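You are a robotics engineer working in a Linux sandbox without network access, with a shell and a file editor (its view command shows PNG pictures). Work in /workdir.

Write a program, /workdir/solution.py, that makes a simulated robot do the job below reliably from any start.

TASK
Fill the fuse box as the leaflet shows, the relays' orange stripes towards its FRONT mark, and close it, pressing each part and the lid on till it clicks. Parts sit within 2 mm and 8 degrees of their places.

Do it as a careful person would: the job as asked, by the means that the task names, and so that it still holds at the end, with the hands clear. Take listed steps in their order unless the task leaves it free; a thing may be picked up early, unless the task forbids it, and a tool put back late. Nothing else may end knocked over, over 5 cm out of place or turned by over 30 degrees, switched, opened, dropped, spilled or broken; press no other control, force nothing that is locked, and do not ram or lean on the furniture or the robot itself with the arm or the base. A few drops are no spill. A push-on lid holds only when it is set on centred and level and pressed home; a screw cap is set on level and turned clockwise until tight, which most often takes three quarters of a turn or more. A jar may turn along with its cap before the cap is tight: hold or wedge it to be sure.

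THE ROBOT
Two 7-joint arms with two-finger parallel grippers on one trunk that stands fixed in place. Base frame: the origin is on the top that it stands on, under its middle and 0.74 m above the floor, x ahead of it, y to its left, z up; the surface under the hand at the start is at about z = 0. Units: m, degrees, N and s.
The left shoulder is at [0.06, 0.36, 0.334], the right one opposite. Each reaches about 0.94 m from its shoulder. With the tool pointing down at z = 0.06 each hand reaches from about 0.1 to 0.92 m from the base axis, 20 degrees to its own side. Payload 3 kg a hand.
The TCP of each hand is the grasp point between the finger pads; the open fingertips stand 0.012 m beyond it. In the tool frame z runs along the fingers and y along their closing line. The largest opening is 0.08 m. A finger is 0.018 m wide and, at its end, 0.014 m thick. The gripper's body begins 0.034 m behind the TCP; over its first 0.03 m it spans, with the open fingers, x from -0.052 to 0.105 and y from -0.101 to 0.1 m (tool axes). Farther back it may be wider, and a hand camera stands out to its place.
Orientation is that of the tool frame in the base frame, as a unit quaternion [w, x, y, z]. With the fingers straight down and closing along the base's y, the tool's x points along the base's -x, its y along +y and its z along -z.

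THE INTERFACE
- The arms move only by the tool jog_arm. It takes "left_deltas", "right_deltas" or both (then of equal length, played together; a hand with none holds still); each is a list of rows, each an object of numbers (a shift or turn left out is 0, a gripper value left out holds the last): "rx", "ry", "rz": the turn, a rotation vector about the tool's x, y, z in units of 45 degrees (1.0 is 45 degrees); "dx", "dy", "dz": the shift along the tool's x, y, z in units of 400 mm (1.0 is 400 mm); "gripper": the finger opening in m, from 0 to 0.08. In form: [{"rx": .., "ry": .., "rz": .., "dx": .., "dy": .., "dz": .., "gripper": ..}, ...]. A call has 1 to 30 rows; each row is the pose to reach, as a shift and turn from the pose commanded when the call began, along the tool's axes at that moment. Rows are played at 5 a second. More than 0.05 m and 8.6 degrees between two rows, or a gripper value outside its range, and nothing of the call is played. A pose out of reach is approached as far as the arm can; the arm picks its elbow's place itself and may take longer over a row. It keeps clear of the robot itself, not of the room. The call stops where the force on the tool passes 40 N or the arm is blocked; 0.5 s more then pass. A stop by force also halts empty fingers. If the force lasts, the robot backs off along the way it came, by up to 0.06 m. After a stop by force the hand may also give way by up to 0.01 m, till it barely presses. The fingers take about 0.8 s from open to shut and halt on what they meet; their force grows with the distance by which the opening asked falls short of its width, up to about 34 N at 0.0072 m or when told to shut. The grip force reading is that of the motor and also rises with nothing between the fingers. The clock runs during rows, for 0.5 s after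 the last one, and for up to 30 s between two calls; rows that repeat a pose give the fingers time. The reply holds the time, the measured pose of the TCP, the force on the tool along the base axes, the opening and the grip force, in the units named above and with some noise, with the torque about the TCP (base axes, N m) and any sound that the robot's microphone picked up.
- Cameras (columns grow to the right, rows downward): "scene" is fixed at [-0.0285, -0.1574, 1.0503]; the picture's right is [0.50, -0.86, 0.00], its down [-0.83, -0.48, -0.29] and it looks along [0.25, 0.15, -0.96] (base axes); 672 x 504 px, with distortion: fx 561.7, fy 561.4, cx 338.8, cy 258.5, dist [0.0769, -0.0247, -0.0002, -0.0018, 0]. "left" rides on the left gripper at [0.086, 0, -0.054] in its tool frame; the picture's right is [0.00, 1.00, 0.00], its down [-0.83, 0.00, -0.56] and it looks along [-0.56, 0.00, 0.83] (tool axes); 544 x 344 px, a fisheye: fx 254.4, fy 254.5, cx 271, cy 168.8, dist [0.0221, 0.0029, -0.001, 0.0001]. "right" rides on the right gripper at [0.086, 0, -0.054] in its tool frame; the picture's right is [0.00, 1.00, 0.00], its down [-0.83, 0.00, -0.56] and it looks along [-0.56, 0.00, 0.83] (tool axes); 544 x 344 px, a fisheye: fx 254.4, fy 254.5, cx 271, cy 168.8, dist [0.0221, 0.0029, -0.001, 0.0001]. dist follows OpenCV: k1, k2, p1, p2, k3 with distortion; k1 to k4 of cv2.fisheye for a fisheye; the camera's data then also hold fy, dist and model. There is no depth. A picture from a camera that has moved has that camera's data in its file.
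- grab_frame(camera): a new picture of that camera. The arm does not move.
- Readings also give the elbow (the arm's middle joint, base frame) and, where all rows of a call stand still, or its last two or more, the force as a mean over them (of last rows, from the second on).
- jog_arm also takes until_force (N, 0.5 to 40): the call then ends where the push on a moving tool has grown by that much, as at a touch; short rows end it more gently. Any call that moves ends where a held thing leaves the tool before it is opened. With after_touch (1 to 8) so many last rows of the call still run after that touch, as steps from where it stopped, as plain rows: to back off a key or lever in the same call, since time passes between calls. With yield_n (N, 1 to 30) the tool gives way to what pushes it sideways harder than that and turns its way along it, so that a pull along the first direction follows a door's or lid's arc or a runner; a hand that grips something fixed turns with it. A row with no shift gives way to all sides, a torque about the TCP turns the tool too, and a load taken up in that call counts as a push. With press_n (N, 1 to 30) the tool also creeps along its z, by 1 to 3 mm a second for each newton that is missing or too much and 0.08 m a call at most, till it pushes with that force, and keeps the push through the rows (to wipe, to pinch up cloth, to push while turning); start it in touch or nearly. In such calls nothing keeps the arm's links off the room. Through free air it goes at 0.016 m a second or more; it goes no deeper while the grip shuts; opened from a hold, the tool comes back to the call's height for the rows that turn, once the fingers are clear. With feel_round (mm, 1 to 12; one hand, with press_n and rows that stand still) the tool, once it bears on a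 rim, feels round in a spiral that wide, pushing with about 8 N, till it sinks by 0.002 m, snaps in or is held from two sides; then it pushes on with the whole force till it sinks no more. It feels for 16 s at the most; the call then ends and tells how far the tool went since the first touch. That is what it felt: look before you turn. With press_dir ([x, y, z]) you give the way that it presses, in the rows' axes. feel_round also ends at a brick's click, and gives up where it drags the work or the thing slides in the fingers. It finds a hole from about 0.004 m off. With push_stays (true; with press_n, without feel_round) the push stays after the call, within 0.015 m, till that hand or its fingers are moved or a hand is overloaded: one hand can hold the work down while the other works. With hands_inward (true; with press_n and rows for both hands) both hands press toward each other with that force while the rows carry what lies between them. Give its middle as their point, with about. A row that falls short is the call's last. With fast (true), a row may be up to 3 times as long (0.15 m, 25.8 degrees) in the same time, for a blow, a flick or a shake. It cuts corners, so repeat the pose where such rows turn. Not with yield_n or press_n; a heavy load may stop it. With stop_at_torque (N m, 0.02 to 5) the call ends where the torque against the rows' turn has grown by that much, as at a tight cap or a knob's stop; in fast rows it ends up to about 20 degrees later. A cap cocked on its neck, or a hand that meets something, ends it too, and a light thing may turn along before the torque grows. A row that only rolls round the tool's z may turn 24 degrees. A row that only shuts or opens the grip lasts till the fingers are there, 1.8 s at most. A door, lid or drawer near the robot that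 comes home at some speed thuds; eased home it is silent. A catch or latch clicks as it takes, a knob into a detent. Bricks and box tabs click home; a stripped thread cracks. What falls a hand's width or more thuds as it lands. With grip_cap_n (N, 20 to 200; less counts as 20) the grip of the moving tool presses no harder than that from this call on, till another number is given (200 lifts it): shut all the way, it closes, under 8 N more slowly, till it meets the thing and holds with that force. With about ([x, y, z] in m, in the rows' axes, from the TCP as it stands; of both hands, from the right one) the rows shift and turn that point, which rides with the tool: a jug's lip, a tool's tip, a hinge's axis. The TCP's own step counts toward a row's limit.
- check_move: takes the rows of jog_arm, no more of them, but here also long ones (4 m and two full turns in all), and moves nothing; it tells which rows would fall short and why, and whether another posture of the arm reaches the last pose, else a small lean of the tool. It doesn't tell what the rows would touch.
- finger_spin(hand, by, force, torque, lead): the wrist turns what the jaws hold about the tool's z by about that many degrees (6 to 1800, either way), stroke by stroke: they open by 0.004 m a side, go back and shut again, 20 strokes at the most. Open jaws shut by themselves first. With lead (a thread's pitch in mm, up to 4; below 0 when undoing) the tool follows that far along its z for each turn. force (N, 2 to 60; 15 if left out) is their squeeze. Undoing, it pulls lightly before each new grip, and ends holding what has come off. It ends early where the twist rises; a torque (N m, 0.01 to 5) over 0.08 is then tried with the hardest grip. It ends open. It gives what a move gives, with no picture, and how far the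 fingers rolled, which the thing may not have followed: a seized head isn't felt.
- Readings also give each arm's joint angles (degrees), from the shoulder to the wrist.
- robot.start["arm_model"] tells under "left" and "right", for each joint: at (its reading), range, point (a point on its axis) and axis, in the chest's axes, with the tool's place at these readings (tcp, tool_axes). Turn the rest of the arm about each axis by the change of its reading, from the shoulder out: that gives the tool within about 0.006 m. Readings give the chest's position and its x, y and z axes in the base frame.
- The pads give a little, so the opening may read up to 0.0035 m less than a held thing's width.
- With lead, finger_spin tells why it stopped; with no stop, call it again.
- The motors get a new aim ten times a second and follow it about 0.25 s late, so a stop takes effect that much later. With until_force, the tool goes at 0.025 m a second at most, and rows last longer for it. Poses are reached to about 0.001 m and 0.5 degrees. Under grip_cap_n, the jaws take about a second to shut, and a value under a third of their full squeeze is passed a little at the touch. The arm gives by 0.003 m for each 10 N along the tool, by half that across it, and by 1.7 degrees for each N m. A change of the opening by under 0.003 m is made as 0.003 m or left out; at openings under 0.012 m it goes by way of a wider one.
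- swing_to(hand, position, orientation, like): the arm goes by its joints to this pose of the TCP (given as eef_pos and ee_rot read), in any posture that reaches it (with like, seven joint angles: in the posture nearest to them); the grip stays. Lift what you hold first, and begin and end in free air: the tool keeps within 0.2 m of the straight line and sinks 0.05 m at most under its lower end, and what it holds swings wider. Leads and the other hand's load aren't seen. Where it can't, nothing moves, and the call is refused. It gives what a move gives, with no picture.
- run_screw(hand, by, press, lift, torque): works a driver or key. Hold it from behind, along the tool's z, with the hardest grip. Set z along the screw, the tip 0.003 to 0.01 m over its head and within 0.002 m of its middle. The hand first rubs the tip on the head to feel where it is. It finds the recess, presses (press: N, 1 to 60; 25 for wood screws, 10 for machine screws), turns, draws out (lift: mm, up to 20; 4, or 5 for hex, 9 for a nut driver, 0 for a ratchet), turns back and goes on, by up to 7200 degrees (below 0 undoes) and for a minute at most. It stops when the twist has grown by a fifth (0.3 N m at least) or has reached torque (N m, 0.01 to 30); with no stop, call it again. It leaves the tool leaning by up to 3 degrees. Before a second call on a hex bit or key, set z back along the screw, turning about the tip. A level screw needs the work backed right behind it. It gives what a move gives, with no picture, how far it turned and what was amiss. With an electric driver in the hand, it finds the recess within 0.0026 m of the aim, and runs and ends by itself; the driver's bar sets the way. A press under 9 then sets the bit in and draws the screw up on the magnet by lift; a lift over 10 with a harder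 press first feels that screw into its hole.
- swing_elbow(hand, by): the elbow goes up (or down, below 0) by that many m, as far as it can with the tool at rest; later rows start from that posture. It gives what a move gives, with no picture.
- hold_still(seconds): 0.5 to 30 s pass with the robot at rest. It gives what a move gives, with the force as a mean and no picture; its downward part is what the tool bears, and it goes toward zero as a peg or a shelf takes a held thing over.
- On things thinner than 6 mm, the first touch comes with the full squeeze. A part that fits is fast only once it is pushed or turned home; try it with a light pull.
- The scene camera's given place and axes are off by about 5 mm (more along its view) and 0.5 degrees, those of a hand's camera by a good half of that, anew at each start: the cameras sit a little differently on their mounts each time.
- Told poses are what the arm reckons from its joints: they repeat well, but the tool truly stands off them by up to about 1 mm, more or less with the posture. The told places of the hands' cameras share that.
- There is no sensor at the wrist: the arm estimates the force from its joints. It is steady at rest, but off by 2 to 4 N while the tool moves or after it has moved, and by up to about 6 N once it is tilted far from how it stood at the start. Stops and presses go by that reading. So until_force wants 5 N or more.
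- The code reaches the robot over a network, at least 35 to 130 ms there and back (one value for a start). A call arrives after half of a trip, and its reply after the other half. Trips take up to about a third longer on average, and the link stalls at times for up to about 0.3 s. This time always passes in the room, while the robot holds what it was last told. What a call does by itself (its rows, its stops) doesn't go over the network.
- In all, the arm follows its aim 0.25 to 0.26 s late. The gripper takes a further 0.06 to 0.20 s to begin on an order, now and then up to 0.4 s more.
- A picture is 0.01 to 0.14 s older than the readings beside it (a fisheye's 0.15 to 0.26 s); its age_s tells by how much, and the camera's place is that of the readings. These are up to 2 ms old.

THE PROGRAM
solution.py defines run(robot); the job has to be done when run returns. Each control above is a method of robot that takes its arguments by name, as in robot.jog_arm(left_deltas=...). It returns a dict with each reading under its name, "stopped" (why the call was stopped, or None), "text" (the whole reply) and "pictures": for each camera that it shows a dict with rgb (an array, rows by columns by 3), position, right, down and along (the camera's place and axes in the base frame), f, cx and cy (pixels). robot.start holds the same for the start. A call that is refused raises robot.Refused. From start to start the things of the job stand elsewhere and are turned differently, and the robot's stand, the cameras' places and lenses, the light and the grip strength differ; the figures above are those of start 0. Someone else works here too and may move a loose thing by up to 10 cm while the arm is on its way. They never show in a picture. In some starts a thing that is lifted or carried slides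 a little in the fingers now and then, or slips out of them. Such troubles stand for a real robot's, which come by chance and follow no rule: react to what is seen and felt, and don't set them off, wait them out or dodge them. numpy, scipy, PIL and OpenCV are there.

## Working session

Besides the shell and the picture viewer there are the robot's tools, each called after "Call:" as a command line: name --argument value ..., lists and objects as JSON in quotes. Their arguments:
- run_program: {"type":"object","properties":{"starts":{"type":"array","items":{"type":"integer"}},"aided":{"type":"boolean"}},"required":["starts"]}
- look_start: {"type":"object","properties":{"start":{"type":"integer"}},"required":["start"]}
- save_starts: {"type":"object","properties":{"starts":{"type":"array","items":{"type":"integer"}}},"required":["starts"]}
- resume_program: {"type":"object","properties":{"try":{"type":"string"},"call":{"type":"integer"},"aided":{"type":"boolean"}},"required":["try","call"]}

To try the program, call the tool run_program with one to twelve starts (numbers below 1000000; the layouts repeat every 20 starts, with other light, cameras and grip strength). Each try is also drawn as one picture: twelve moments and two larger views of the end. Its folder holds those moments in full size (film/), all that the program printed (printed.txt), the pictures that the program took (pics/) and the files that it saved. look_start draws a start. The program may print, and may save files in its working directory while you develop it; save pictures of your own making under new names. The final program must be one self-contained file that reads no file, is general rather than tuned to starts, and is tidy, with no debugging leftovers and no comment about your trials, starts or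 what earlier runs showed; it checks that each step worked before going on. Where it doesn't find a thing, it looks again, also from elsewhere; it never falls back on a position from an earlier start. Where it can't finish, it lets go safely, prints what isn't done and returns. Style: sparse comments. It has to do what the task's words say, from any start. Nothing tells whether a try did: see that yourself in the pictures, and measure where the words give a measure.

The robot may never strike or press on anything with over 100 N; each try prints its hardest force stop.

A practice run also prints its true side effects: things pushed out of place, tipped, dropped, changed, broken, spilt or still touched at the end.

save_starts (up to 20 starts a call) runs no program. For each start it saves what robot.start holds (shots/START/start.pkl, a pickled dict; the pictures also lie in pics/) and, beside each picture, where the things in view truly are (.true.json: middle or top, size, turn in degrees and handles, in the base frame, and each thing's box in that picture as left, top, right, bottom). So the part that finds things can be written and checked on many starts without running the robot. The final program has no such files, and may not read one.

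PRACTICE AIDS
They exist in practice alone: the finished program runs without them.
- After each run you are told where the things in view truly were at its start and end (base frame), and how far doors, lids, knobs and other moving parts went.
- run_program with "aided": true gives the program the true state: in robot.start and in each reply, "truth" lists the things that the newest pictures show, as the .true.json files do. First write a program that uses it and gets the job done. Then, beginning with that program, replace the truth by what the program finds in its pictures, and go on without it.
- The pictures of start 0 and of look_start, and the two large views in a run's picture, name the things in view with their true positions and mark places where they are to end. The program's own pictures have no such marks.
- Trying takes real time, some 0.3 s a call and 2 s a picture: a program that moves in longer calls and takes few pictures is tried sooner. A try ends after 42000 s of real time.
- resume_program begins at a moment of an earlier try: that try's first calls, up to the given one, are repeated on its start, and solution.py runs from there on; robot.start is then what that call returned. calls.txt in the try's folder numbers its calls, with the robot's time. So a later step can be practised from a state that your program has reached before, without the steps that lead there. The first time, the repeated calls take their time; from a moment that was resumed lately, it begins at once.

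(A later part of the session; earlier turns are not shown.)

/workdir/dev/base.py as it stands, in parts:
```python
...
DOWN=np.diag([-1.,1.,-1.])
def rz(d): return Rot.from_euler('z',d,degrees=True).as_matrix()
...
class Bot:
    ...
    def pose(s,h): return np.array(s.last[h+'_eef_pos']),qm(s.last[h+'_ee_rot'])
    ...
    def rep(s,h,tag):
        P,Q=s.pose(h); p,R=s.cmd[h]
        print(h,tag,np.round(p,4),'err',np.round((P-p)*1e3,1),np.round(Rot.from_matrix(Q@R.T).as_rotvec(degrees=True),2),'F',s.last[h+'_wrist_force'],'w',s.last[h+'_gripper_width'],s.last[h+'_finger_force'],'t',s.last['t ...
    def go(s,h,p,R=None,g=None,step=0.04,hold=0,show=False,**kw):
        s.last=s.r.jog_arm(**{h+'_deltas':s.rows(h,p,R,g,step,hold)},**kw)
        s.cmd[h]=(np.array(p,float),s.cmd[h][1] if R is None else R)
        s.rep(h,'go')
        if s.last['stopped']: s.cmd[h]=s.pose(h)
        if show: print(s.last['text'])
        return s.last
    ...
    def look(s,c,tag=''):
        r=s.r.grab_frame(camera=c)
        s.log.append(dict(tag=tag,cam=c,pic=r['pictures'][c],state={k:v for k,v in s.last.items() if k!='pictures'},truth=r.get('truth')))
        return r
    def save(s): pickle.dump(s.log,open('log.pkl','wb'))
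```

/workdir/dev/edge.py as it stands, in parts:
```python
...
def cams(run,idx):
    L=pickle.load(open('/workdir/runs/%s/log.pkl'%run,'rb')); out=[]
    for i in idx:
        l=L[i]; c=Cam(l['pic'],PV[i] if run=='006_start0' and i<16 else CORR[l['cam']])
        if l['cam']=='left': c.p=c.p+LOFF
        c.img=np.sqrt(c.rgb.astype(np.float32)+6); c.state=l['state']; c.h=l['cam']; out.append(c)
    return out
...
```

View /workdir/v.png

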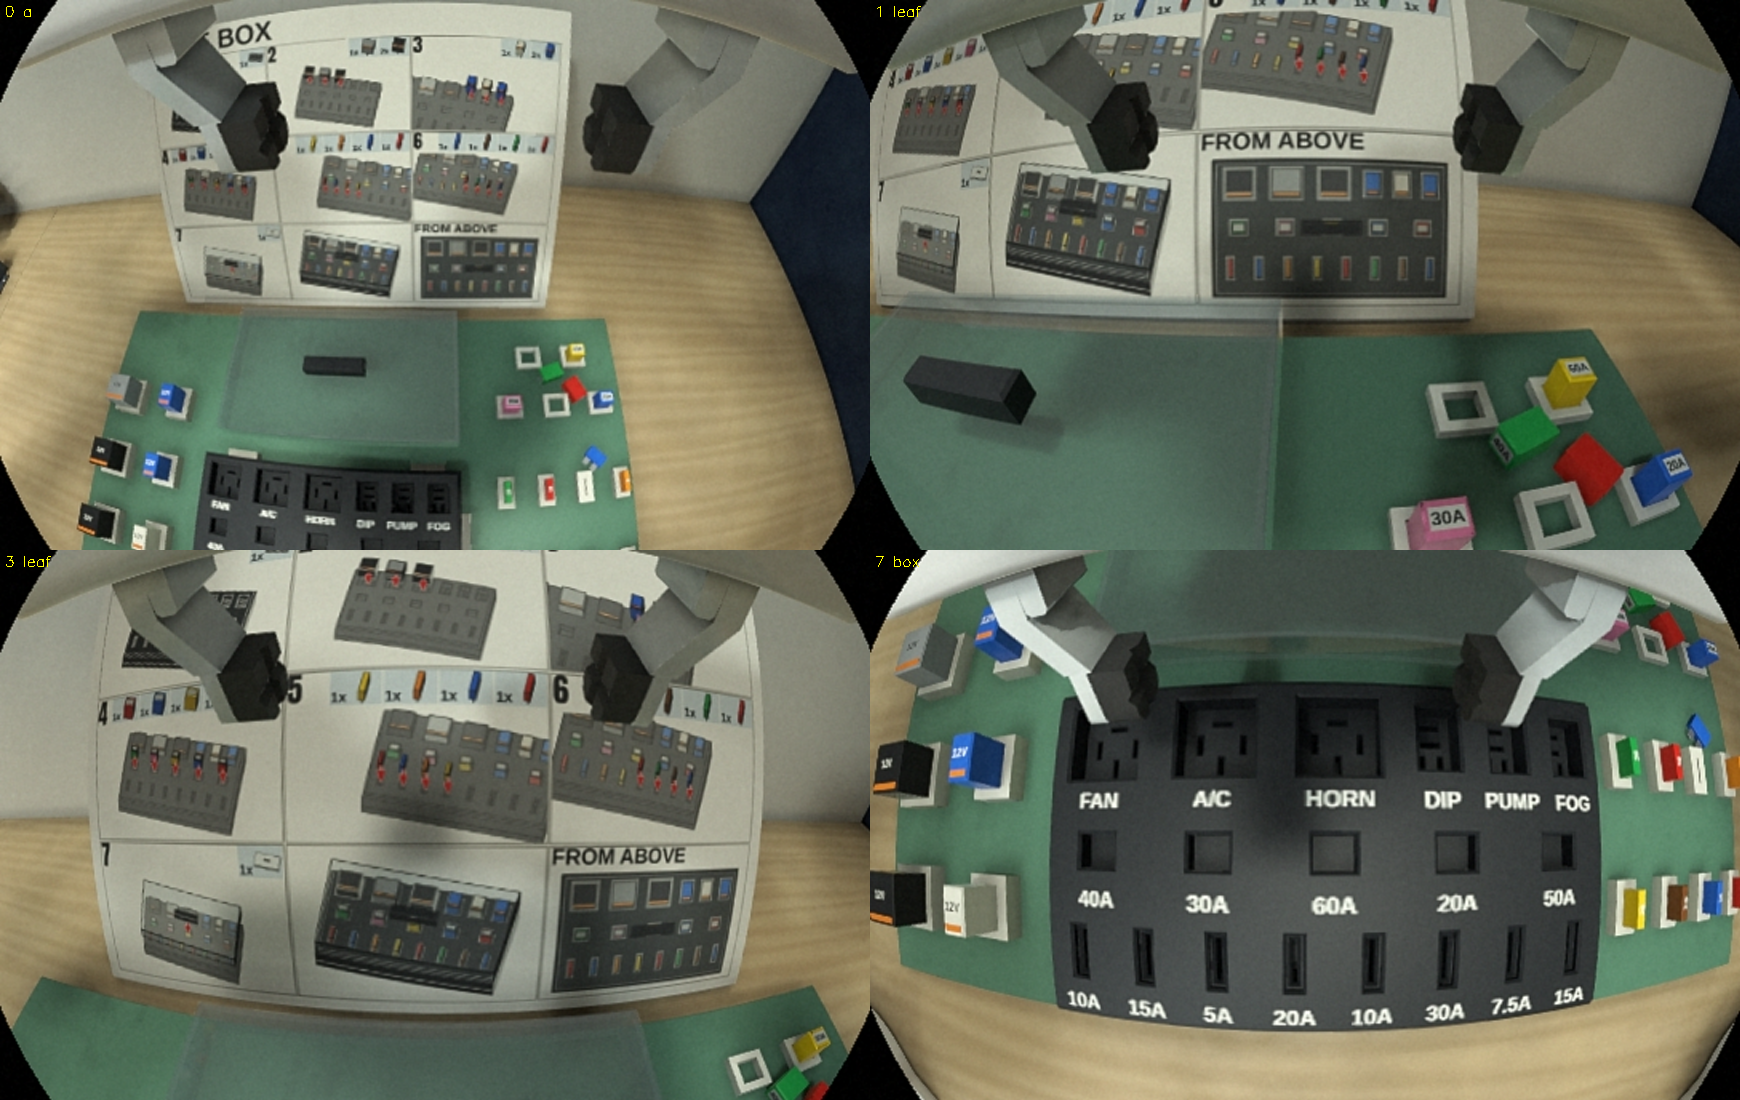

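```bash
cd /workdir && cat > t.py <<'E'
from dev.edge import *
C=dict(zip((0,1,3),cams('004_start0',[0,1,3])))
def ray(i,u,v): return C[i].p,C[i].ray([543-u/1.6,343-v/1.6])
def tri(*o):
    A=0;b=0
    for i,u,v in o:
        p,d=ray(i,u,v); M=np.eye(3)-np.outer(d,d); A=A+M; b=b+M@p
    return np.linalg.solve(A,b)
P=[tri((0,187,302),(3,113,426)),tri((0,546,306),(3,735,438),(1,605,318)),tri((0,413,222),(1,329,131),(3,551,294)),tri((0,412,130),(3,550,126))]
print(np.array(P)*1e3)
k=np.polyfit([p[2] for p in P],[p[0] for p in P],1); print(k)
p,d=ray(0,572,12); t=(k[0]*p[2]+k[1]-p[0])/(d[0]-k[0]*d[2]); print((p+t*d)*1e3)
print('wall corner',C[0].hit([543-750/1.6,343-203/1.6],0),C[0].hit([543-850/1.6,343-440/1.6],0),C[0].hit([543-60/1.6,343-207/1.6],0))
E
python t.py
cp dev/base.py solution.py; cat >> solution.py <<'E'
def run(robot):
    b=Bot(robot)
    def fine(h,p,R):
        p=np.array(p); t=p.copy()
        for i in range(3):
            b.go(h,t,R,hold=1)
            e=p-b.pose(h)[0]
            if np.abs(e[:2]).max()<0.00025: break
            t=t+e
    def txt(r): print('   >>',[l for l in r['text'].split('\n') if not l.startswith(('left_','right_','chest','time'))])
    def blade(src,k,off,mode,yaw=0):
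        h='right'; R=DOWN
        print('=====',src,k,off,mode)
        src=np.array([src[0]+0.00035,src[1]+0.00035,0]); dst=np.array([0.218,0.08435+0.00045-0.027*k,0])+np.r_[off,0]*1e-3
        zg=0.0400
        b.go(h,src+[0,0,0.09],R,g=0.016)
        fine(h,src+[0,0,zg+0.015],R)
        fine(h,src+[0,0,zg],R)
        dx=b.pose(h)[0][0]-src[0]; zg=b.pose(h)[0][2]
        b.go(h,b.cmd[h][0],R,g=0.0,hold=3); b.look(h,'grip')
        b.go(h,src+[0,0,zg+0.015],R,step=0.005)
        b.go(h,src+[0,0,0.10],R)
        if yaw:
            b.go(h,dst+[0,0,0.11],rz(90)@DOWN); R=rz(179.99)@DOWN; dx=-dx
        dst[0]+=dx
        b.go(h,dst+[0,0,0.10],R)
        fine(h,dst+[0,0,0.050+zg-0.0135],R); b.look(h,'hover')
        p=b.cmd[h][0].copy()
        print('bottom offset',zg-0.0135)
        if mode=='steps':
            for i in range(2,14):
                r=b.go(h,p-[0,0,0.0015*i],R,hold=1)
                if r[h+'_wrist_force'][2]>28 or r['stopped']: break
        elif mode=='feel':
            txt(b.go(h,p-[0,0,0.003],R))
            txt(b.go(h,b.cmd[h][0],R,hold=5,press_n=27,feel_round=2.5))
        elif mode=='wiggle':
            b.go(h,p-[0,0,0.003],R)
            txt(b.go(h,b.cmd[h][0],R,hold=5,press_n=5)); b.cmd[h]=(b.pose(h)[0],R)
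            rows=[dict(dy=v/400) for v in(0.5,1,1.5,1,0.5,0,-.5,-1,-1.5,-1,-.5,0,0)]
            b.last=robot.jog_arm(right_deltas=rows,press_n=5); b.rep(h,'wig'); txt(b.last); b.cmd[h]=(b.pose(h)[0],R)
            txt(b.go(h,b.cmd[h][0],R,hold=8,press_n=27))
        b.cmd[h]=(b.pose(h)[0],R)
        b.look(h,'pressed')
        b.go(h,b.pose(h)[0]+[0,0,0.001],R)
        b.go(h,b.cmd[h][0],R,g=0.014,hold=3)
        b.go(h,dst+[0,0,0.085],R); b.go(h,dst+[0,0,0.085],R,g=0,hold=2)
        txt(b.go(h,dst+[0,0,0.062],R,step=0.003,until_force=28)); 
        b.go(h,dst+[0,0,0.11],R); r=b.look(h,'after')
        print([t for t in r['truth'] if 'blade' in t['name'] and t['centre'][2]>0.04])
        if yaw: b.go(h,dst+[0,0,0.11],rz(90)@DOWN)
    b.go('left',[0.45,0.38,0.33],DOWN)
    b.go('right',[0.38,-0.2,0.15],DOWN)
    blade((.302,-.162),5,(0,0),'steps')
    blade((.302,-.198),4,(0,0.8),'feel')
    blade((.302,-.270),2,(1.0,0),'feel')
    blade((.227,-.162),3,(0,-1.0),'wiggle')
    blade((.227,-.198),6,(0,0),'feel',yaw=1)
    b.save()
E
```

```text
[[ 495.67  202.76    0.74]
 [ 492.92 -220.61    5.45]
 [ 539.04  -78.71   88.6 ]
 [ 588.48  -78.94  160.08]]
[0.59 0.49]
[ 646.86 -222.4   263.51]
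wall corner [ 0.69 -0.63  0.  ] [ 0.28 -0.64  0.  ] [0.69 0.6  0.  ]
```

Call:
run_program --starts '[0]' --aided true

```text
start 0: the program ran to its end; ended at 191 s after 139 calls; force stops 0; side effects: none; picture: runs/009_start0/film.png
truly, at the start (base frame, m): black cube relay middle [0.297, 0.225, 0.031], turned -90.0 degrees; grey cube relay middle [0.367, 0.225, 0.031], turned -90.0 degrees; black cube relay middle [0.227, 0.225, 0.031], turned -90.0 degrees; blue micro relay middle [0.367, 0.158, 0.031], turned -90.0 degrees; white micro relay middle [0.227, 0.158, 0.031], turned -90.0 degrees; blue micro relay middle [0.297, 0.158, 0.031], turned -90.0 degrees; green cartridge fuse middle [0.414, -0.212, 0.018], turned -162.0 degrees; pink cartridge fuse middle [0.382, -0.17, 0.023], turned -90.0 degrees; yellow cartridge fuse middle [0.432, -0.238, 0.023], turned -90.0 degrees; blue cartridge fuse middle [0.382, -0.26, 0.023], turned -90.0 degrees; red cartridge fuse middle [0.396, -0.234, 0.018], turned -63.0 degrees; red blade fuse middle [0.302, -0.198, 0.023], turned -90.0 degrees; blue blade fuse middle [0.227, -0.234, 0.023], turned -90.0 degrees; orange blade fuse middle [0.302, -0.27, 0.023], turned -90.0 degrees; yellow blade fuse middle [0.227, -0.162, 0.023], turned -90.0 degrees; red blade fuse middle [0.227, -0.27, 0.023], turned -90.0 degrees
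truly, at the end (base frame, m): black cube relay middle [0.292, 0.208, 0.031], turned -89.0 degrees; grey cube relay middle [0.362, 0.209, 0.031], turned -89.0 degrees; black cube relay middle [0.222, 0.207, 0.031], turned -89.0 degrees; blue micro relay middle [0.363, 0.142, 0.031], turned -89.0 degrees; white micro relay middle [0.223, 0.14, 0.031], turned -89.0 degrees; blue micro relay middle [0.293, 0.141, 0.031], turned -89.0 degrees; green cartridge fuse middle [0.415, -0.227, 0.018], turned -161.0 degrees; pink cartridge fuse middle [0.382, -0.186, 0.023], turned -89.0 degrees; yellow cartridge fuse middle [0.434, -0.253, 0.023], turned -89.0 degrees; blue cartridge fuse middle [0.384, -0.276, 0.023], turned -89.0 degrees; red cartridge fuse middle [0.398, -0.249, 0.018], turned -62.0 degrees; red blade fuse middle [0.217, -0.042, 0.049], turned -89.0 degrees; blue blade fuse middle [0.229, -0.252, 0.023], turned -89.0 degrees; orange blade fuse middle [0.216, 0.012, 0.051], turned -89.0 degrees; red blade fuse middle [0.229, -0.288, 0.023], turned -89.0 degrees; green blade fuse middle [0.217, -0.069, 0.049], turned -89.0 degrees
9
right go [ 0.2195 -0.1074  0.0717] err [-1.4 30.8  2.2] [-0.23  0.11 -0.22] F [-1.2, -2.4, 1.5] w 0.0 26.2 t 162.7 None [] J [ -19  -48  101  161   83   48 -172]
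   >> ["right joints allow a turn about the tool's z of: [290.0, -80.0]"]
right go [ 0.2195 -0.1074  0.0717] err [ 1.5 32.3 -0.8] [0.   0.23 1.16] F [-3.3, 3.8, 4.8] w 0.0 26.5 t 180.1 None [] J [ -21  -45  102  160   82   45 -174]
   >> ["right joints allow a turn about the tool's z of: [290.0, -70.0]", 'the right tool went since the first touch: [0.0029, 0.0012, 0.0003]']
right go [ 0.221  -0.0751  0.0719] err [ 0.   0.  -1.2] [0.11 0.23 0.81] F [-5.1, 2.0, 5.7] w 0.0 26.6 t 181.0 None [] J [ -21  -45  102  160   82   44 -174]
right go [ 0.221  -0.0751  0.0719] err [ 0.1  0.1 -1. ] [0.   0.23 0.7 ] F [-1.1, -0.7, 0.9] w 0.014 0.0 t 183.0 None [] J [ -21  -45  102  160   82   45 -174]
right go [ 0.2182 -0.0772  0.085 ] err [ 0.1 -1.5 -1.3] [0.11 0.23 0.7 ] F [-1.9, -0.3, -0.2] w 0.014 0.1 t 183.8 None [] J [ -17  -44   98  162   79   45 -172]
right go [ 0.2182 -0.0772  0.085 ] err [-0.  -1.6 -1.5] [0.   0.23 0.7 ] F [-2.1, -0.6, 0.0] w 0.0 27.2 t 185.2 None [] J [ -17  -44   98  162   79   45 -172]
right go [ 0.2182 -0.0772  0.062 ] err [ 0.4 -0.6  8.7] [0.11 0.23 0.7 ] F [-2.1, -2.2, 5.3] w 0.0 26.3 t 187.5 stopped in row 8 (right hand): the force on the tool changed by as much as was asked; the commanded pose now lies on the row's line, as far along as the tool got [] J [ -21  -44  102  161   82   44 -174]
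   >> ["right joints allow a turn about the tool's z of: [290.0, -70.0]", "stopped in row 8 (right hand): the force on the tool changed by as much as was asked; the commanded pose now lies on the row's line, as far along as the tool got"]
right go [ 0.2182 -0.0772  0.11  ] err [-0.5 -0.6 -1.3] [-0.23 -0.11 -0.22] F [-1.0, 0.3, -0.7] w 0.0 26.8 t 188.3 None [] J [ -11  -45   90  163   73   48 -167]
[{'name': 'red blade fuse', 'centre': [0.217, -0.042, 0.049], 'size': [0.005, 0.019, 0.019], 'yaw': -89.0, 'tilt': 0, 'foot_top_z': [0.04, 0.059]}, {'name': 'orange blade fuse', 'centre': [0.216, 0.012, 0.051], 'size': [0.005, 0.019, 0.019], 'yaw': -89.0, 'tilt': 0, 'foot_top_z': [0.042, 0.061]}, {'name': 'yellow blade fuse', 'centre': [0.217, -0.015, 0.051], 'size': [0.005, 0.019, 0.019], 'yaw': -89.0, 'tilt': 2, 'foot_top_z': [0.041, 0.061]}]
right go [ 0.2182 -0.0772  0.11  ] err [-0.2 -0.3 -1.4] [-0.24  0.08 -0.16] F [-0.7, -0.3, 0.3] w 0.0 26.3 t 191.4 None [] J [-11 -54  91 163  78  56 -80]
```

```bash
cd /workdir && grep -v "joints allow a turn about the tool's z of: \[[-0-9., ]*\]\"\]$" runs/009_start0/printed.txt | sed -e 's/right go //; s/None \[\]//; s/"right joints allow[^"]*",//; s/; the commanded pose now lies.*as the tool got//' | cut -c1-210
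```

```text
left go [0.45 0.38 0.33] err [-0.3 -0.4 -0.2] [-0.11 -0.23 -0.11] F [-0.8, -0.6, 1.6] w 0.08 0.0 t 2.2  J [  7 -28  -9 147  -5  61   1]
[ 0.38 -0.2   0.15] err [-0.5 -0.3 -0.2] [-0.11  0.    0.  ] F [-1.4, -0.6, -0.4] w 0.08 0.0 t 4.6  J [ 10 -12  18 164   8  28  21]
===== (0.302, -0.162) 5 (0, 0) steps
[ 0.3024 -0.1617  0.09  ] err [-0.3  0.4  0.4] [-0.11  0.   -0.11] F [-2.0, -0.6, 1.5] w 0.0158 0.1 t 5.9  J [ 15  -4  27 171   8  13  34]
[ 0.3024 -0.1617  0.055 ] err [ 0.5 -0.2  0. ] [-0.11  0.   -0.11] F [-1.2, -1.3, 1.6] w 0.0158 0.0 t 7.0  J [ 16   7  17 169 -24   5  56]
[ 0.3019 -0.1614  0.055 ] err [ 0.9 -0.4  0. ] [-0.11  0.   -0.11] F [-1.2, -1.4, 1.6] w 0.0158 0.1 t 8.0  J [ 16   7  17 169 -24   5  56]
[ 0.3014 -0.1613  0.055 ] err [-0.   0.1 -0.2] [-0.11  0.   -0.11] F [-0.5, -1.7, 0.0] w 0.0158 0.0 t 9.0  J [ 16   7  17 169 -24   5  57]
[ 0.3024 -0.1617  0.04  ] err [-0.3 -0.   0.1] [-0.11  0.   -0.11] F [-2.0, -0.8, 0.0] w 0.0158 0.1 t 10.0  J [ 24  11   6 167 -34   2  64]
[ 0.3026 -0.1616  0.0399] err [-0.5  0.   0.3] [-0.11  0.   -0.11] F [-2.0, -0.8, 0.1] w 0.0158 0.0 t 11.0  J [ 24  11   6 167 -34   2  64]
[ 0.3029 -0.1617  0.0397] err [ 0.3 -0.1  0.5] [-0.11  0.   -0.11] F [-2.0, -1.7, -0.7] w 0.0158 0.0 t 11.9  J [ 24  11   6 167 -33   2  64]
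[ 0.3029 -0.1617  0.0397] err [ 0.3 -0.1  0.5] [-0.11  0.   -0.11] F [-2.0, -1.7, -0.6] w 0.0038 34.1 t 13.9  J [ 24  11   6 167 -33   2  64]
[ 0.3024 -0.1617  0.0552] err [ 0.4 -0.5  0.2] [-0.11  0.   -0.11] F [-1.2, -0.5, -0.5] w 0.0038 34.0 t 15.4  J [ 15   7  18 169 -24   5  56]
[ 0.3024 -0.1617  0.1   ] err [ 0.1  0.4 -0.2] [-0.11  0.   -0.23] F [-1.0, -0.6, -0.8] w 0.0038 34.2 t 16.4  J [  9  -7  35 171  15  16  29]
[ 0.2188 -0.0502  0.1   ] err [-0.4  0.3  0.2] [-0.23  0.   -0.11] F [-1.1, 0.0, 1.7] w 0.0038 33.7 t 17.8  J [ 15  -3  50 165   7  17  58]
[ 0.2188 -0.0502  0.0767] err [-0.1 -0.2  0.1] [-0.11  0.11 -0.11] F [-1.0, -0.7, 0.9] w 0.0038 33.7 t 18.8  J [ 13   6  45 164 -19  12  76]
bottom offset 0.0267
[ 0.2188 -0.0502  0.0737] err [0.6 0.  0.9] [-0.11  0.   -0.11] F [-2.8, -1.4, 7.0] w 0.0038 33.9 t 19.9  J [ 14   7  43 164 -22  12  78]
[ 0.2188 -0.0502  0.0722] err [0.6 0.6 1.7] [-0.11  0.   -0.11] F [-4.4, -1.1, 11.9] w 0.0038 34.5 t 20.9  J [ 14   7  42 164 -23  12  79]
[ 0.2188 -0.0502  0.0707] err [0.6 1.1 3. ] [ 0.   -0.11 -0.11] F [-3.4, -0.2, 17.2] w 0.0038 33.8 t 21.9  J [ 15   7  42 164 -23  12  80]
[ 0.2188 -0.0502  0.0692] err [0.7 1.8 3.7] [ 0.   -0.11 -0.11] F [-3.2, -1.1, 19.9] w 0.0038 34.1 t 22.9  J [ 15   7  41 164 -24  12  80]
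[ 0.2188 -0.0502  0.0677] err [0.4 1.  3. ] [-0.11  0.   -0.11] F [-4.3, -2.3, 17.4] w 0.0038 34.1 t 23.9  J [ 16   8  40 163 -26  12  81]
[ 0.2188 -0.0502  0.0662] err [0.5 0.7 4. ] [ 0.   -0.11 -0.11] F [-3.6, -2.5, 18.4] w 0.0038 33.7 t 24.9  J [ 16   8  40 163 -26  12  82]
[ 0.2188 -0.0502  0.0647] err [0.7 0.2 3.8] [ 0.   -0.11 -0.11] F [-4.5, -2.4, 19.7] w 0.0038 33.7 t 25.9  J [ 17   8  38 163 -28  11  83]
[ 0.2188 -0.0502  0.0632] err [0.4 0.5 4.8] [-0.11 -0.23 -0.11] F [-3.8, -3.5, 23.9] w 0.0038 34.3 t 26.9  J [ 18   8  38 163 -28  11  83]
[ 0.2188 -0.0502  0.0617] err [0.6 0.7 4.1] [-0.23  0.    0.  ] F [-2.3, -5.8, 23.4] w 0.0038 34.0 t 27.9 None ['heard: snap'] J [ 18   9  37 163 -29  11  84]
[ 0.2188 -0.0502  0.0602] err [0.6 0.5 5.4] [-0.11 -0.11 -0.11] F [-0.9, -5.0, 26.9] w 0.0038 34.0 t 28.9  J [ 18   9  37 163 -30  11  84]
[ 0.2188 -0.0502  0.0587] err [0.7 0.3 6. ] [ 0.   -0.34  0.  ] F [-1.0, -6.3, 30.8] w 0.0038 33.8 t 29.8  J [ 19   9  36 163 -31  11  85]
[ 0.2196 -0.0499  0.0657] err [ 0.   0.1 -1. ] [ 0.   -0.23  0.  ] F [-0.4, -5.3, 26.2] w 0.0038 33.6 t 30.7  J [ 19   9  36 163 -31  11  85]
[ 0.2196 -0.0499  0.0657] err [-0.3 -0.4 -1. ] [ 0.   -0.34  0.  ] F [0.3, -1.2, 1.0] w 0.0138 0.1 t 33.3  J [ 19   9  36 163 -31  11  85]
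[ 0.2188 -0.0502  0.085 ] err [-0.4 -0.5 -6.4] [ 0.11 -0.23  0.  ] F [-1.1, -1.0, 0.2] w 0.0138 0.1 t 34.1  J [ 13   5  45 164 -18  12  76]
[ 0.2188 -0.0502  0.085 ] err [-0.5 -0.4 -6.4] [ 0.   -0.23  0.  ] F [-0.9, -1.1, 0.2] w 0.0 26.3 t 35.7  J [ 13   5  45 164 -18  12  76]
[ 0.2188 -0.0502  0.062 ] err [-0.5  0.7  8.9] [ 0.11 -0.57  0.  ] F [-3.5, -0.3, 5.4] w 0.0 26.3 t 37.5 stopped in row 6 (right hand): the force on the tool changed by as much as was asked [] J [ 17   8  39 16
   >> [ "stopped in row 6 (right hand): the force on the tool changed by as much as was asked"]
[ 0.2188 -0.0502  0.11  ] err [-0.2 -0.3 -1. ] [ 0.11 -0.11  0.  ] F [-1.3, -1.4, -0.4] w 0.0 26.2 t 38.6  J [ 13  -6  54 165  15  19  52]
[]
===== (0.302, -0.198) 4 (0, 0.8) feel
[ 0.3024 -0.1977  0.09  ] err [ 0.1  0.2 -0.4] [0.23 0.   0.11] F [-2.1, 0.0, 1.5] w 0.016 0.1 t 40.2  J [ -6  -8  50 174  29  13  14]
[ 0.3024 -0.1977  0.055 ] err [ 0.5 -0.1 -0.5] [ 0.   -0.11  0.  ] F [1.3, 0.1, 2.7] w 0.016 0.1 t 42.5  J [-53 -29 110 165  82  28 -22]
[ 0.3019 -0.1975  0.0555] err [ 0.9 -0.3 -0.9] [ 0.   -0.11  0.  ] F [1.3, 0.1, 2.7] w 0.016 0.1 t 43.6  J [-53 -29 110 165  82  28 -22]
[ 0.3014 -0.1974  0.0559] err [-0.1 -0.  -0.5] [ 0.   -0.11  0.  ] F [-0.4, -1.7, -0.3] w 0.016 0.1 t 44.5  J [-52 -29 109 165  82  28 -22]
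[ 0.3024 -0.1977  0.04  ] err [ 0.  -0.1 -0.5] [ 0.   -0.11  0.  ] F [-1.9, -0.6, -0.9] w 0.016 0.1 t 45.5  J [-58 -32 116 163  88  28 -26]
[ 0.3024 -0.1977  0.04  ] err [ 0.  -0.1 -0.5] [ 0.   -0.11  0.  ] F [-1.9, -0.6, -0.9] w 0.0038 34.4 t 47.1  J [-58 -32 116 163  88  28 -26]
[ 0.3024 -0.1977  0.0545] err [-0.1 -0.2 -0.9] [ 0.   -0.11  0.  ] F [-3.6, -1.0, -0.1] w 0.0038 34.3 t 48.4  J [-54 -29 110 165  82  28 -22]
[ 0.3024 -0.1977  0.1   ] err [ 0.4 -0.1 -0.6] [ 0.   -0.11  0.  ] F [-1.7, 0.5, 0.5] w 0.0038 34.2 t 49.4  J [-30 -30  84 169  67  33 -11]
[ 0.218  -0.0224  0.1   ] err [-0.3  0.  -0.6] [ 0.   -0.11  0.  ] F [-2.0, 0.2, 0.4] w 0.0038 34.1 t 51.0  J [-21 -36  99 155  66  39  20]
[ 0.218  -0.0224  0.076 ] err [-0.6 -0.1 -0.4] [ 0.   -0.11  0.  ] F [-1.4, -2.4, 0.8] w 0.0038 33.9 t 52.0  J [-28 -36 107 154  71  37  16]
[ 0.2187 -0.0223  0.0764] err [ 0.4 -0.4 -0.9] [ 0.   -0.11  0.  ] F [-1.1, -1.0, 1.8] w 0.0038 34.4 t 53.0  J [-28 -36 107 154  71  37  16]
[ 0.2176 -0.022   0.0769] err [-0.  -0.6 -0.4] [ 0.   -0.11  0.  ] F [0.1, -0.6, 1.4] w 0.0038 34.2 t 54.0  J [-28 -36 107 154  71  37  17]
bottom offset 0.026000000000000002
[ 0.2176 -0.022   0.0739] err [-0.3 -0.5 -0.6] [ 0.   -0.11  0.  ] F [-1.0, -0.7, -0.3] w 0.0038 33.9 t 54.9  J [-28 -37 108 154  72  37  16]
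[ 0.2176 -0.022   0.0739] err [ 0.9 -0.4 -8.9] [-1.03  0.34  0.11] F [-1.0, -1.6, -2.7] w 0.0038 33.9 t 64.7 stopped in row 6 (right hand): it sank and bears again, or is held from two sides; the commanded pose
   >> [ 'the right tool went since the first touch: [0.0008, 0.0002, -0.0065]', 'heard: snap', 'stopped in row 6 (right hand): it sank and bears again, or is held from two sides; the commanded pose is now the m
[ 0.2185 -0.0224  0.066 ] err [ 0.  -0.1 -1. ] [-1.03  0.34  0.11] F [-0.8, -1.5, -3.7] w 0.0038 33.5 t 65.5  J [-31 -38 110 153  72  37  16]
[ 0.2185 -0.0224  0.066 ] err [ 0.1  0.1 -0.2] [-1.03  0.34  0.11] F [-1.3, -2.5, -0.7] w 0.0138 0.1 t 67.1  J [-31 -37 110 153  71  37  16]
[ 0.218  -0.0224  0.085 ] err [ 0.  -0.2 -0.3] [-1.03  0.34  0.11] F [-1.4, -0.3, 0.9] w 0.0138 0.0 t 67.9  J [-26 -36 104 154  67  38  19]
[ 0.218  -0.0224  0.085 ] err [ 0.  -0.2 -0.4] [-1.03  0.34  0.11] F [-1.3, -0.2, 0.8] w 0.0 25.9 t 69.3  J [-26 -36 104 154  67  38  19]
[ 0.218  -0.0224  0.062 ] err [0.5 0.8 9. ] [-1.03  0.34  0.11] F [-2.0, -1.9, 3.2] w 0.0 26.7 t 71.8 stopped in row 8 (right hand): the force on the tool changed by as much as was asked [] J [-30 -37 109 153  
   >> [ "stopped in row 8 (right hand): the force on the tool changed by as much as was asked"]
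[ 0.218  -0.0224  0.11  ] err [-0.5 -0.6 -1. ] [-0.23  0.23  0.  ] F [0.2, -0.2, -0.9] w 0.0 26.1 t 72.6  J [-19 -34  96 156  63  40  22]
[{'name': 'red blade fuse', 'centre': [0.218, -0.023, 0.049], 'size': [0.005, 0.019, 0.019], 'yaw': -90.0, 'tilt': 1, 'foot_top_z': [0.04, 0.059]}]
===== (0.302, -0.27) 2 (1.0, 0) feel
[ 0.3024 -0.2696  0.09  ] err [-0.5 -0.6 -0.6] [-0.23  0.23  0.11] F [-1.4, -1.4, 0.7] w 0.016 0.1 t 74.8  J [-39 -36  86 174  77  37 -28]
[ 0.3024 -0.2696  0.055 ] err [-0.  -0.5 -0.3] [-0.34  0.23  0.  ] F [-1.2, -2.0, 1.1] w 0.016 0.1 t 75.8  J [-56 -33 105 170  89  32 -37]
[ 0.3024 -0.2691  0.0553] err [-0.3 -1.  -0.6] [-0.23  0.23  0.11] F [-1.1, -2.0, 1.1] w 0.016 0.2 t 76.8  J [-56 -33 105 170  89  32 -37]
[ 0.3027 -0.2686  0.0556] err [-1.4 -0.5 -0.9] [-0.23  0.23  0.11] F [-1.3, -1.7, 2.8] w 0.016 0.1 t 77.8  J [-56 -33 105 170  89  32 -37]
[ 0.3024 -0.2696  0.04  ] err [-1.  -0.7 -0.6] [-0.23  0.23  0.  ] F [-2.2, 0.0, 0.1] w 0.016 0.0 t 78.8  J [-62 -36 112 168  94  33 -41]
[ 0.3033 -0.2689  0.0406] err [-1.1 -1.  -0.4] [-0.23  0.23  0.11] F [-1.9, -0.7, -1.3] w 0.016 0.0 t 79.8  J [-62 -36 112 168  94  33 -41]
[ 0.3033 -0.2689  0.0406] err [-1.1 -1.  -0.4] [-0.23  0.23  0.11] F [-1.9, -0.8, -1.3] w 0.0038 34.3 t 81.5  J [-62 -36 112 168  94  33 -41]
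[ 0.3024 -0.2696  0.0552] err [-1.  -1.  -0.5] [-0.23  0.23  0.11] F [-1.0, 0.1, 1.3] w 0.0038 33.5 t 82.8  J [-56 -33 105 170  88  32 -37]
[ 0.3024 -0.2696  0.1   ] err [-1.1 -0.4 -0.6] [-0.23  0.23  0.11] F [-2.2, -0.4, -0.7] w 0.0038 34.6 t 83.9  J [-37 -51  87 174  82  52 -29]
[0.2188 0.0308 0.1   ] err [-1.  -0.2 -1.1] [ 0.    0.23 -0.11] F [-0.9, -1.2, -0.6] w 0.0038 33.9 t 86.3  J [-26 -47 102 146  70  49  21]
[0.2188 0.0308 0.0767] err [-0.4 -1.3 -0.8] [ 0.    0.11 -0.11] F [-1.0, 0.9, 1.4] w 0.0038 34.2 t 87.3  J [-31 -44 109 145  72  44  20]
[0.2192 0.0321 0.0775] err [-0.1 -0.6 -0.3] [ 0.    0.11 -0.11] F [-1.1, -0.4, 1.5] w 0.0038 34.3 t 88.3  J [-31 -44 109 145  72  44  20]
[0.219  0.0314 0.077 ] err [ 0.2 -0.2 -1. ] [ 0.    0.11 -0.11] F [-1.6, -0.6, 1.4] w 0.0038 33.9 t 89.2  J [-31 -44 109 145  72  44  20]
bottom offset 0.0267
[0.219  0.0314 0.074 ] err [-0.2  0.3 -0.3] [ 0.    0.11 -0.11] F [-2.0, 0.7, 1.6] w 0.0038 33.4 t 90.2  J [-32 -43 111 145  71  43  20]
[0.219  0.0314 0.074 ] err [-1.9 -0.2 -5.2] [-1.15 -0.69 -0.11] F [-1.9, -1.3, -0.1] w 0.0038 34.3 t 99.6 stopped in row 6 (right hand): it sank and bears again, or is held from two sides; the commanded pose is
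   >> [ 'the right tool went since the first touch: [-0.0018, -0.0002, -0.0034]', 'stopped in row 6 (right hand): it sank and bears again, or is held from two sides; the commanded pose is now the measured one']
[0.2171 0.0312 0.0698] err [ 0.  -0.1 -0.9] [-1.15 -0.69 -0.11] F [-1.5, -0.5, -4.1] w 0.0038 33.9 t 100.5  J [-33 -42 112 145  68  41  22]
[0.2171 0.0312 0.0698] err [-0.2 -0.1  0.2] [-1.15 -0.69 -0.11] F [-1.4, -0.1, 0.0] w 0.0138 0.1 t 102.0  J [-33 -42 112 145  68  41  23]
[0.2188 0.0308 0.085 ] err [-0.5  0.3 -0.3] [-1.15 -0.69 -0.11] F [-1.1, -0.2, -0.7] w 0.0138 0.2 t 102.8  J [-31 -41 109 146  66  42  24]
[0.2188 0.0308 0.085 ] err [-0.5  0.3 -0.3] [-1.15 -0.69 -0.11] F [-1.2, -0.3, -0.7] w 0.0 26.5 t 104.2  J [-31 -41 109 146  66  42  24]
[0.2188 0.0308 0.062 ] err [-0.1  1.4 11. ] [-1.15 -0.69 -0.11] F [-1.9, -2.4, 3.1] w 0.0 26.7 t 106.5 stopped in row 8 (right hand): the force on the tool changed by as much as was asked [] J [-33 -42 112 145 
   >> [ "stopped in row 8 (right hand): the force on the tool changed by as much as was asked"]
[0.2188 0.0308 0.11  ] err [-0.6 -1.3 -0.3] [ 0.    0.   -0.11] F [0.4, -1.3, 0.3] w 0.0 26.3 t 107.3  J [-26 -38 102 147  62  43  25]
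[{'name': 'red blade fuse', 'centre': [0.217, -0.024, 0.049], 'size': [0.005, 0.019, 0.019], 'yaw': -90.0, 'tilt': 0, 'foot_top_z': [0.04, 0.059]}, {'name': 'orange blade fuse', 'centre': [0.218, 0.03, 0.051], 
===== (0.227, -0.162) 3 (0, -1.0) wiggle
[ 0.2274 -0.1617  0.09  ] err [-0.3 -1.1  0. ] [ 0.    0.   -0.11] F [-0.9, 0.2, 0.2] w 0.016 0.0 t 109.2  J [ -9 -35  85 174  77  36   1]
[ 0.2274 -0.1617  0.055 ] err [-0.3 -0.7 -0.8] [-0.11  0.   -0.11] F [-1.9, 0.0, 1.0] w 0.016 0.1 t 110.2  J [-28 -32 106 170  88  30  -8]
[ 0.2276 -0.1609  0.0558] err [ 0.1 -1.2 -0.5] [-0.11  0.   -0.11] F [-2.4, -0.7, 1.6] w 0.016 0.0 t 111.2  J [-28 -32 105 170  88  30  -8]
[ 0.2272 -0.1605  0.0555] err [ 0.2 -0.5 -0.1] [-0.11  0.   -0.11] F [-2.9, -1.0, 1.0] w 0.016 0.1 t 112.1  J [-28 -32 105 170  88  30  -8]
[ 0.2274 -0.1617  0.04  ] err [-0.5 -1.1 -0.6] [ 0.    0.   -0.11] F [0.2, 0.3, 1.6] w 0.016 0.1 t 113.1  J [-34 -34 113 168  94  31 -12]
[ 0.2278 -0.1605  0.0406] err [-0.1 -0.8 -0.5] [-0.11  0.   -0.11] F [-2.2, 0.0, 1.2] w 0.016 0.1 t 114.1  J [-34 -34 112 168  94  31 -12]
[ 0.2274 -0.1609  0.0405] err [-0.5 -1.3 -0.3] [-0.11  0.   -0.11] F [-0.3, -0.1, 1.0] w 0.016 0.0 t 115.1  J [-34 -34 112 168  94  31 -12]
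[ 0.2274 -0.1609  0.0405] err [-0.5 -1.3 -0.4] [-0.11  0.   -0.11] F [-0.3, -0.1, 1.0] w 0.0038 34.0 t 116.9  J [-34 -34 112 168  94  31 -12]
[ 0.2274 -0.1617  0.0552] err [-0.  -1.  -0.8] [-0.11  0.   -0.11] F [-0.4, -1.8, -0.1] w 0.0038 34.3 t 118.2  J [-28 -31 106 170  88  30  -8]
[ 0.2274 -0.1617  0.1   ] err [-0.3 -1.7 -0.6] [ 0.    0.   -0.11] F [-1.1, -0.2, 0.7] w 0.0038 33.6 t 119.3  J [ -8 -51  87 174  82  52   0]
[0.2176 0.0028 0.1   ] err [-0.5 -1.   0. ] [-0.11  0.   -0.11] F [-0.7, -0.9, 0.1] w 0.0038 34.2 t 120.9  J [-22 -48 100 151  73  50  18]
[0.2176 0.0028 0.0767] err [-0.5 -1.7 -0.1] [-0.11  0.   -0.11] F [-1.2, -0.7, -0.8] w 0.0038 33.9 t 121.9  J [-26 -46 106 150  76  46  16]
[0.2181 0.0045 0.0768] err [-0.2 -1.  -0. ] [-0.11  0.   -0.11] F [-1.6, -0.6, 0.2] w 0.0038 33.9 t 122.9  J [-27 -46 106 149  75  46  16]
[0.2177 0.0038 0.0767] err [-0.3 -1.7  0.1] [-0.11  0.   -0.11] F [-0.3, -0.6, 1.4] w 0.0038 34.2 t 123.9  J [-26 -46 106 150  75  46  16]
bottom offset 0.0267
[0.2177 0.0038 0.0737] err [-0.1 -1.4  0.6] [-0.11  0.   -0.11] F [-2.1, -2.0, 2.9] w 0.0038 34.6 t 124.7  J [-27 -46 106 149  76  46  16]
[0.2177 0.0038 0.0737] err [-0.1 -1.3 -0.8] [ 0.    0.11 -0.11] F [-3.4, -2.1, 3.5] w 0.0038 33.9 t 126.5  J [-27 -46 107 149  76  46  16]
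right wig [0.2176 0.0025 0.0729] err [ 0.   0.5 -0.1] [ 0.    0.   -0.11] F [-2.6, -0.3, 4.7] w 0.0038 33.5 t 129.7  J [-27 -46 107 149  76  46  16]
[0.2176 0.003  0.0728] err [ 0.   0.6 -5.4] [ 0.23 -0.11 -0.11] F [-6.8, -0.5, 25.7] w 0.0038 34.6 t 132.1  J [-28 -47 108 149  77  45  15]
[0.2176 0.0036 0.0684] err [ 0.   0.  -1.1] [ 0.11 -0.11 -0.11] F [-8.5, -1.7, 24.1] w 0.0038 34.1 t 133.0  J [-28 -47 108 149  77  45  16]
[0.2176 0.0036 0.0684] err [-0.1  0.  -1.1] [ 0.    0.   -0.11] F [-2.0, 0.0, 1.2] w 0.0138 0.1 t 135.0  J [-28 -47 108 149  77  45  16]
[0.2176 0.0028 0.085 ] err [-0.3 -1.6 -8. ] [ 0.    0.   -0.11] F [-1.5, 0.4, 0.6] w 0.0138 0.1 t 135.8  J [-26 -46 106 150  75  46  16]
[0.2176 0.0028 0.085 ] err [-0.3 -1.5 -8.1] [ 0.    0.   -0.11] F [-1.4, 0.4, 0.6] w 0.0 26.2 t 137.2  J [-26 -46 106 150  75  46  16]
[0.2176 0.0028 0.062 ] err [ 0.2 -0.7 10.6] [ 0.11 -0.46 -0.11] F [-1.9, -1.0, 3.6] w 0.0 26.5 t 139.0 stopped in row 6 (right hand): the force on the tool changed by as much as was asked [] J [-28 -45 108 150 
   >> [ "stopped in row 6 (right hand): the force on the tool changed by as much as was asked"]
[0.2176 0.0028 0.11  ] err [-0.3 -0.8 -0.8] [-0.11 -0.11 -0.11] F [-1.7, -0.5, -1.4] w 0.0 26.3 t 139.8  J [-21 -43  98 151  68  46  21]
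[{'name': 'red blade fuse', 'centre': [0.218, -0.024, 0.049], 'size': [0.005, 0.019, 0.019], 'yaw': -90.0, 'tilt': 0, 'foot_top_z': [0.04, 0.059]}, {'name': 'orange blade fuse', 'centre': [0.218, 0.03, 0.051], 
===== (0.227, -0.198) 6 (0, 0) feel
[ 0.2274 -0.1977  0.09  ] err [-1.8 30.7  2.2] [-0.11 -0.11 -0.23] F [-1.6, -0.8, -0.3] w 0.016 0.1 t 142.0  J [ -9 -62  93 174  89  62  -2]
[ 0.2274 -0.1977  0.055 ] err [-1.3 31.1  2.4] [-0.11 -0.11 -0.11] F [-0.9, 0.1, 1.1] w 0.016 0.1 t 143.0  J [-16 -61 103 171  98  59  -6]
[ 0.2286 -0.2287  0.0526] err [-1.2 30.8  2.5] [0.   0.23 0.  ] F [-0.8, -1.8, 0.3] w 0.016 0.0 t 144.7  J [-27 -30 103 174  91  30 -14]
[ 0.2274 -0.1977  0.04  ] err [-1.  30.1  2.6] [-0.11  0.23 -0.11] F [-0.5, -1.8, 1.2] w 0.016 0.1 t 145.7  J [-33 -33 111 169  93  31 -12]
[ 0.2284 -0.2277  0.0374] err [-1.5 33.3  4.2] [0.23 0.11 0.11] F [-0.7, 9.5, 8.0] w 0.0144 0.1 t 146.7  J [-34 -33 110 172  97  31 -18]
[ 0.2288 -0.231   0.0358] err [-1.6 35.6  5.6] [0.11 0.23 0.11] F [-3.0, 15.4, 13.9] w 0.0138 0.1 t 147.7  J [-34 -33 110 172  97  31 -18]
[ 0.2288 -0.231   0.0358] err [-1.  30.6  2.6] [0.11 0.23 0.11] F [-1.1, -0.4, -0.4] w 0.0 26.4 t 149.3  J [-35 -34 112 172  99  32 -20]
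[ 0.2274 -0.1977  0.0564] err [-1.3 30.6  2.5] [0.11 0.23 0.23] F [-0.8, -0.1, -0.4] w 0.0 26.7 t 151.5  J [-26 -30 102 171  87  30  -8]
[ 0.2274 -0.1977  0.1   ] err [-0.  31.9  2.5] [-0.34  0.34  0.11] F [-1.2, -0.6, -0.8] w 0.0 26.4 t 152.9  J [ -8 -68  91 174  88  68  -2]
[ 0.218  -0.0772  0.11  ] err [-1.6 30.8  2.4] [-0.41  0.24  0.16] F [-1.8, -1.9, 0.3] w 0.0 26.4 t 155.9  J [-14 -58  92 158  78  60 -78]
[ 0.2182 -0.0772  0.1   ] err [-1.  30.6  2.3] [-0.23  0.11  0.01] F [-0.4, -0.1, 1.4] w 0.0 26.6 t 158.9  J [ -16  -49   95  158   76   51 -167]
[ 0.2182 -0.0772  0.0779] err [-1.8 30.6  2. ] [-0.23  0.11 -0.22] F [-1.9, -0.5, 0.4] w 0.0 27.1 t 159.9  J [ -20  -49  101  157   80   49 -169]
[ 0.22   -0.1078  0.0759] err [-1.4 30.2  3.2] [-0.11  0.11 -0.22] F [-1.2, -1.1, -1.1] w 0.0 26.3 t 160.9  J [ -18  -48   99  161   82   48 -172]
[ 0.2195 -0.1074  0.0747] err [-1.3 30.8  2.5] [-0.23  0.11 -0.22] F [-1.7, -1.5, 0.1] w 0.0 27.0 t 161.9  J [ -18  -48  100  161   82   48 -172]
bottom offset 0.0279
[ 0.2195 -0.1074  0.0717] err [-1.4 30.8  2.2] [-0.23  0.11 -0.22] F [-1.2, -2.4, 1.5] w 0.0 26.2 t 162.7  J [ -19  -48  101  161   83   48 -172]
[ 0.2195 -0.1074  0.0717] err [ 1.5 32.3 -0.8] [0.   0.23 1.16] F [-3.3, 3.8, 4.8] w 0.0 26.5 t 180.1  J [ -21  -45  102  160   82   45 -174]
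   >> [ 'the right tool went since the first touch: [0.0029, 0.0012, 0.0003]']
[ 0.221  -0.0751  0.0719] err [ 0.   0.  -1.2] [0.11 0.23 0.81] F [-5.1, 2.0, 5.7] w 0.0 26.6 t 181.0  J [ -21  -45  102  160   82   44 -174]
[ 0.221  -0.0751  0.0719] err [ 0.1  0.1 -1. ] [0.   0.23 0.7 ] F [-1.1, -0.7, 0.9] w 0.014 0.0 t 183.0  J [ -21  -45  102  160   82   45 -174]
[ 0.2182 -0.0772  0.085 ] err [ 0.1 -1.5 -1.3] [0.11 0.23 0.7 ] F [-1.9, -0.3, -0.2] w 0.014 0.1 t 183.8  J [ -17  -44   98  162   79   45 -172]
[ 0.2182 -0.0772  0.085 ] err [-0.  -1.6 -1.5] [0.   0.23 0.7 ] F [-2.1, -0.6, 0.0] w 0.0 27.2 t 185.2  J [ -17  -44   98  162   79   45 -172]
[ 0.2182 -0.0772  0.062 ] err [ 0.4 -0.6  8.7] [0.11 0.23 0.7 ] F [-2.1, -2.2, 5.3] w 0.0 26.3 t 187.5 stopped in row 8 (right hand): the force on the tool changed by as much as was asked [] J [ -21  -44  102  
   >> [ "stopped in row 8 (right hand): the force on the tool changed by as much as was asked"]
[ 0.2182 -0.0772  0.11  ] err [-0.5 -0.6 -1.3] [-0.23 -0.11 -0.22] F [-1.0, 0.3, -0.7] w 0.0 26.8 t 188.3  J [ -11  -45   90  163   73   48 -167]
[{'name': 'red blade fuse', 'centre': [0.217, -0.042, 0.049], 'size': [0.005, 0.019, 0.019], 'yaw': -89.0, 'tilt': 0, 'foot_top_z': [0.04, 0.059]}, {'name': 'orange blade fuse', 'centre': [0.216, 0.012, 0.051],
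[ 0.2182 -0.0772  0.11  ] err [-0.2 -0.3 -1.4] [-0.24  0.08 -0.16] F [-0.7, -0.3, 0.3] w 0.0 26.3 t 191.4  J [-11 -54  91 163  78  56 -80]
```

```bash
cd /workdir && awk '$0~/13[89]\.|14[0-2]\./' runs/009_start0/calls.txt | cut -c1-150; python - <<'E'
import pickle,numpy as np
s=pickle.load(open('/workdir/shots/0/start.pkl','rb'))
print(s.keys())
for k,v in s['arm_model']['right'].items(): print(k,v)
E
```

```text
110 139.0 s jog_arm
111 139.8 s jog_arm
112 139.9 s grab_frame
113 142.0 s jog_arm
dict_keys(['stopped', 'text', 'time_s', 'left_eef_pos', 'left_ee_rot', 'left_wrist_force', 'left_wrist_torque', 'left_gripper_width', 'left_finger_force', 'left_joint angles', 'left_elbow', 'right_eef_pos', 'right_ee_rot', 'right_wrist_force', 'right_wrist_torque', 'right_gripper_width', 'right_finger_force', 'right_joint angles', 'right_elbow', 'chest position', 'chest axes', 'pictures', 'arm_model'])
at [-3.74, -12.79, -0.48, 127.74, -0.11, 65.05, -4.21]
range [[-164.0, 164.0], [-99.0, 99.0], [-164.0, 164.0], [6.0, 174.0], [-164.0, 164.0], [-33.0, 179.0], [-209.0, 119.0]]
point [[0.06, -0.36, 0.0], [0.06, -0.36, 0.0], [-0.0098, -0.3554, 0.3082], [0.0704, -0.3614, 0.3265], [0.4524, -0.3893, 0.2393], [0.4524, -0.3893, 0.2393], [0.5402, -0.3957, 0.1323]]
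axis [[0.0, 0.0, 1.0], [0.0653, 0.9979, 0.0], [-0.2209, 0.0144, 0.9752], [0.0733, 0.9973, 0.0018], [0.9043, -0.0657, -0.4218], [0.0725, 0.9974, 0.0001], [0.0, 0.0001, -1.0]]
slides [False, False, False, False, False, False, False]
tcp [0.5402, -0.3957, 0.0323]
tool_axes [[-1.0, -0.001, 0.0], [-0.001, 1.0, 0.0001], [0.0, 0.0001, -1.0]]
```

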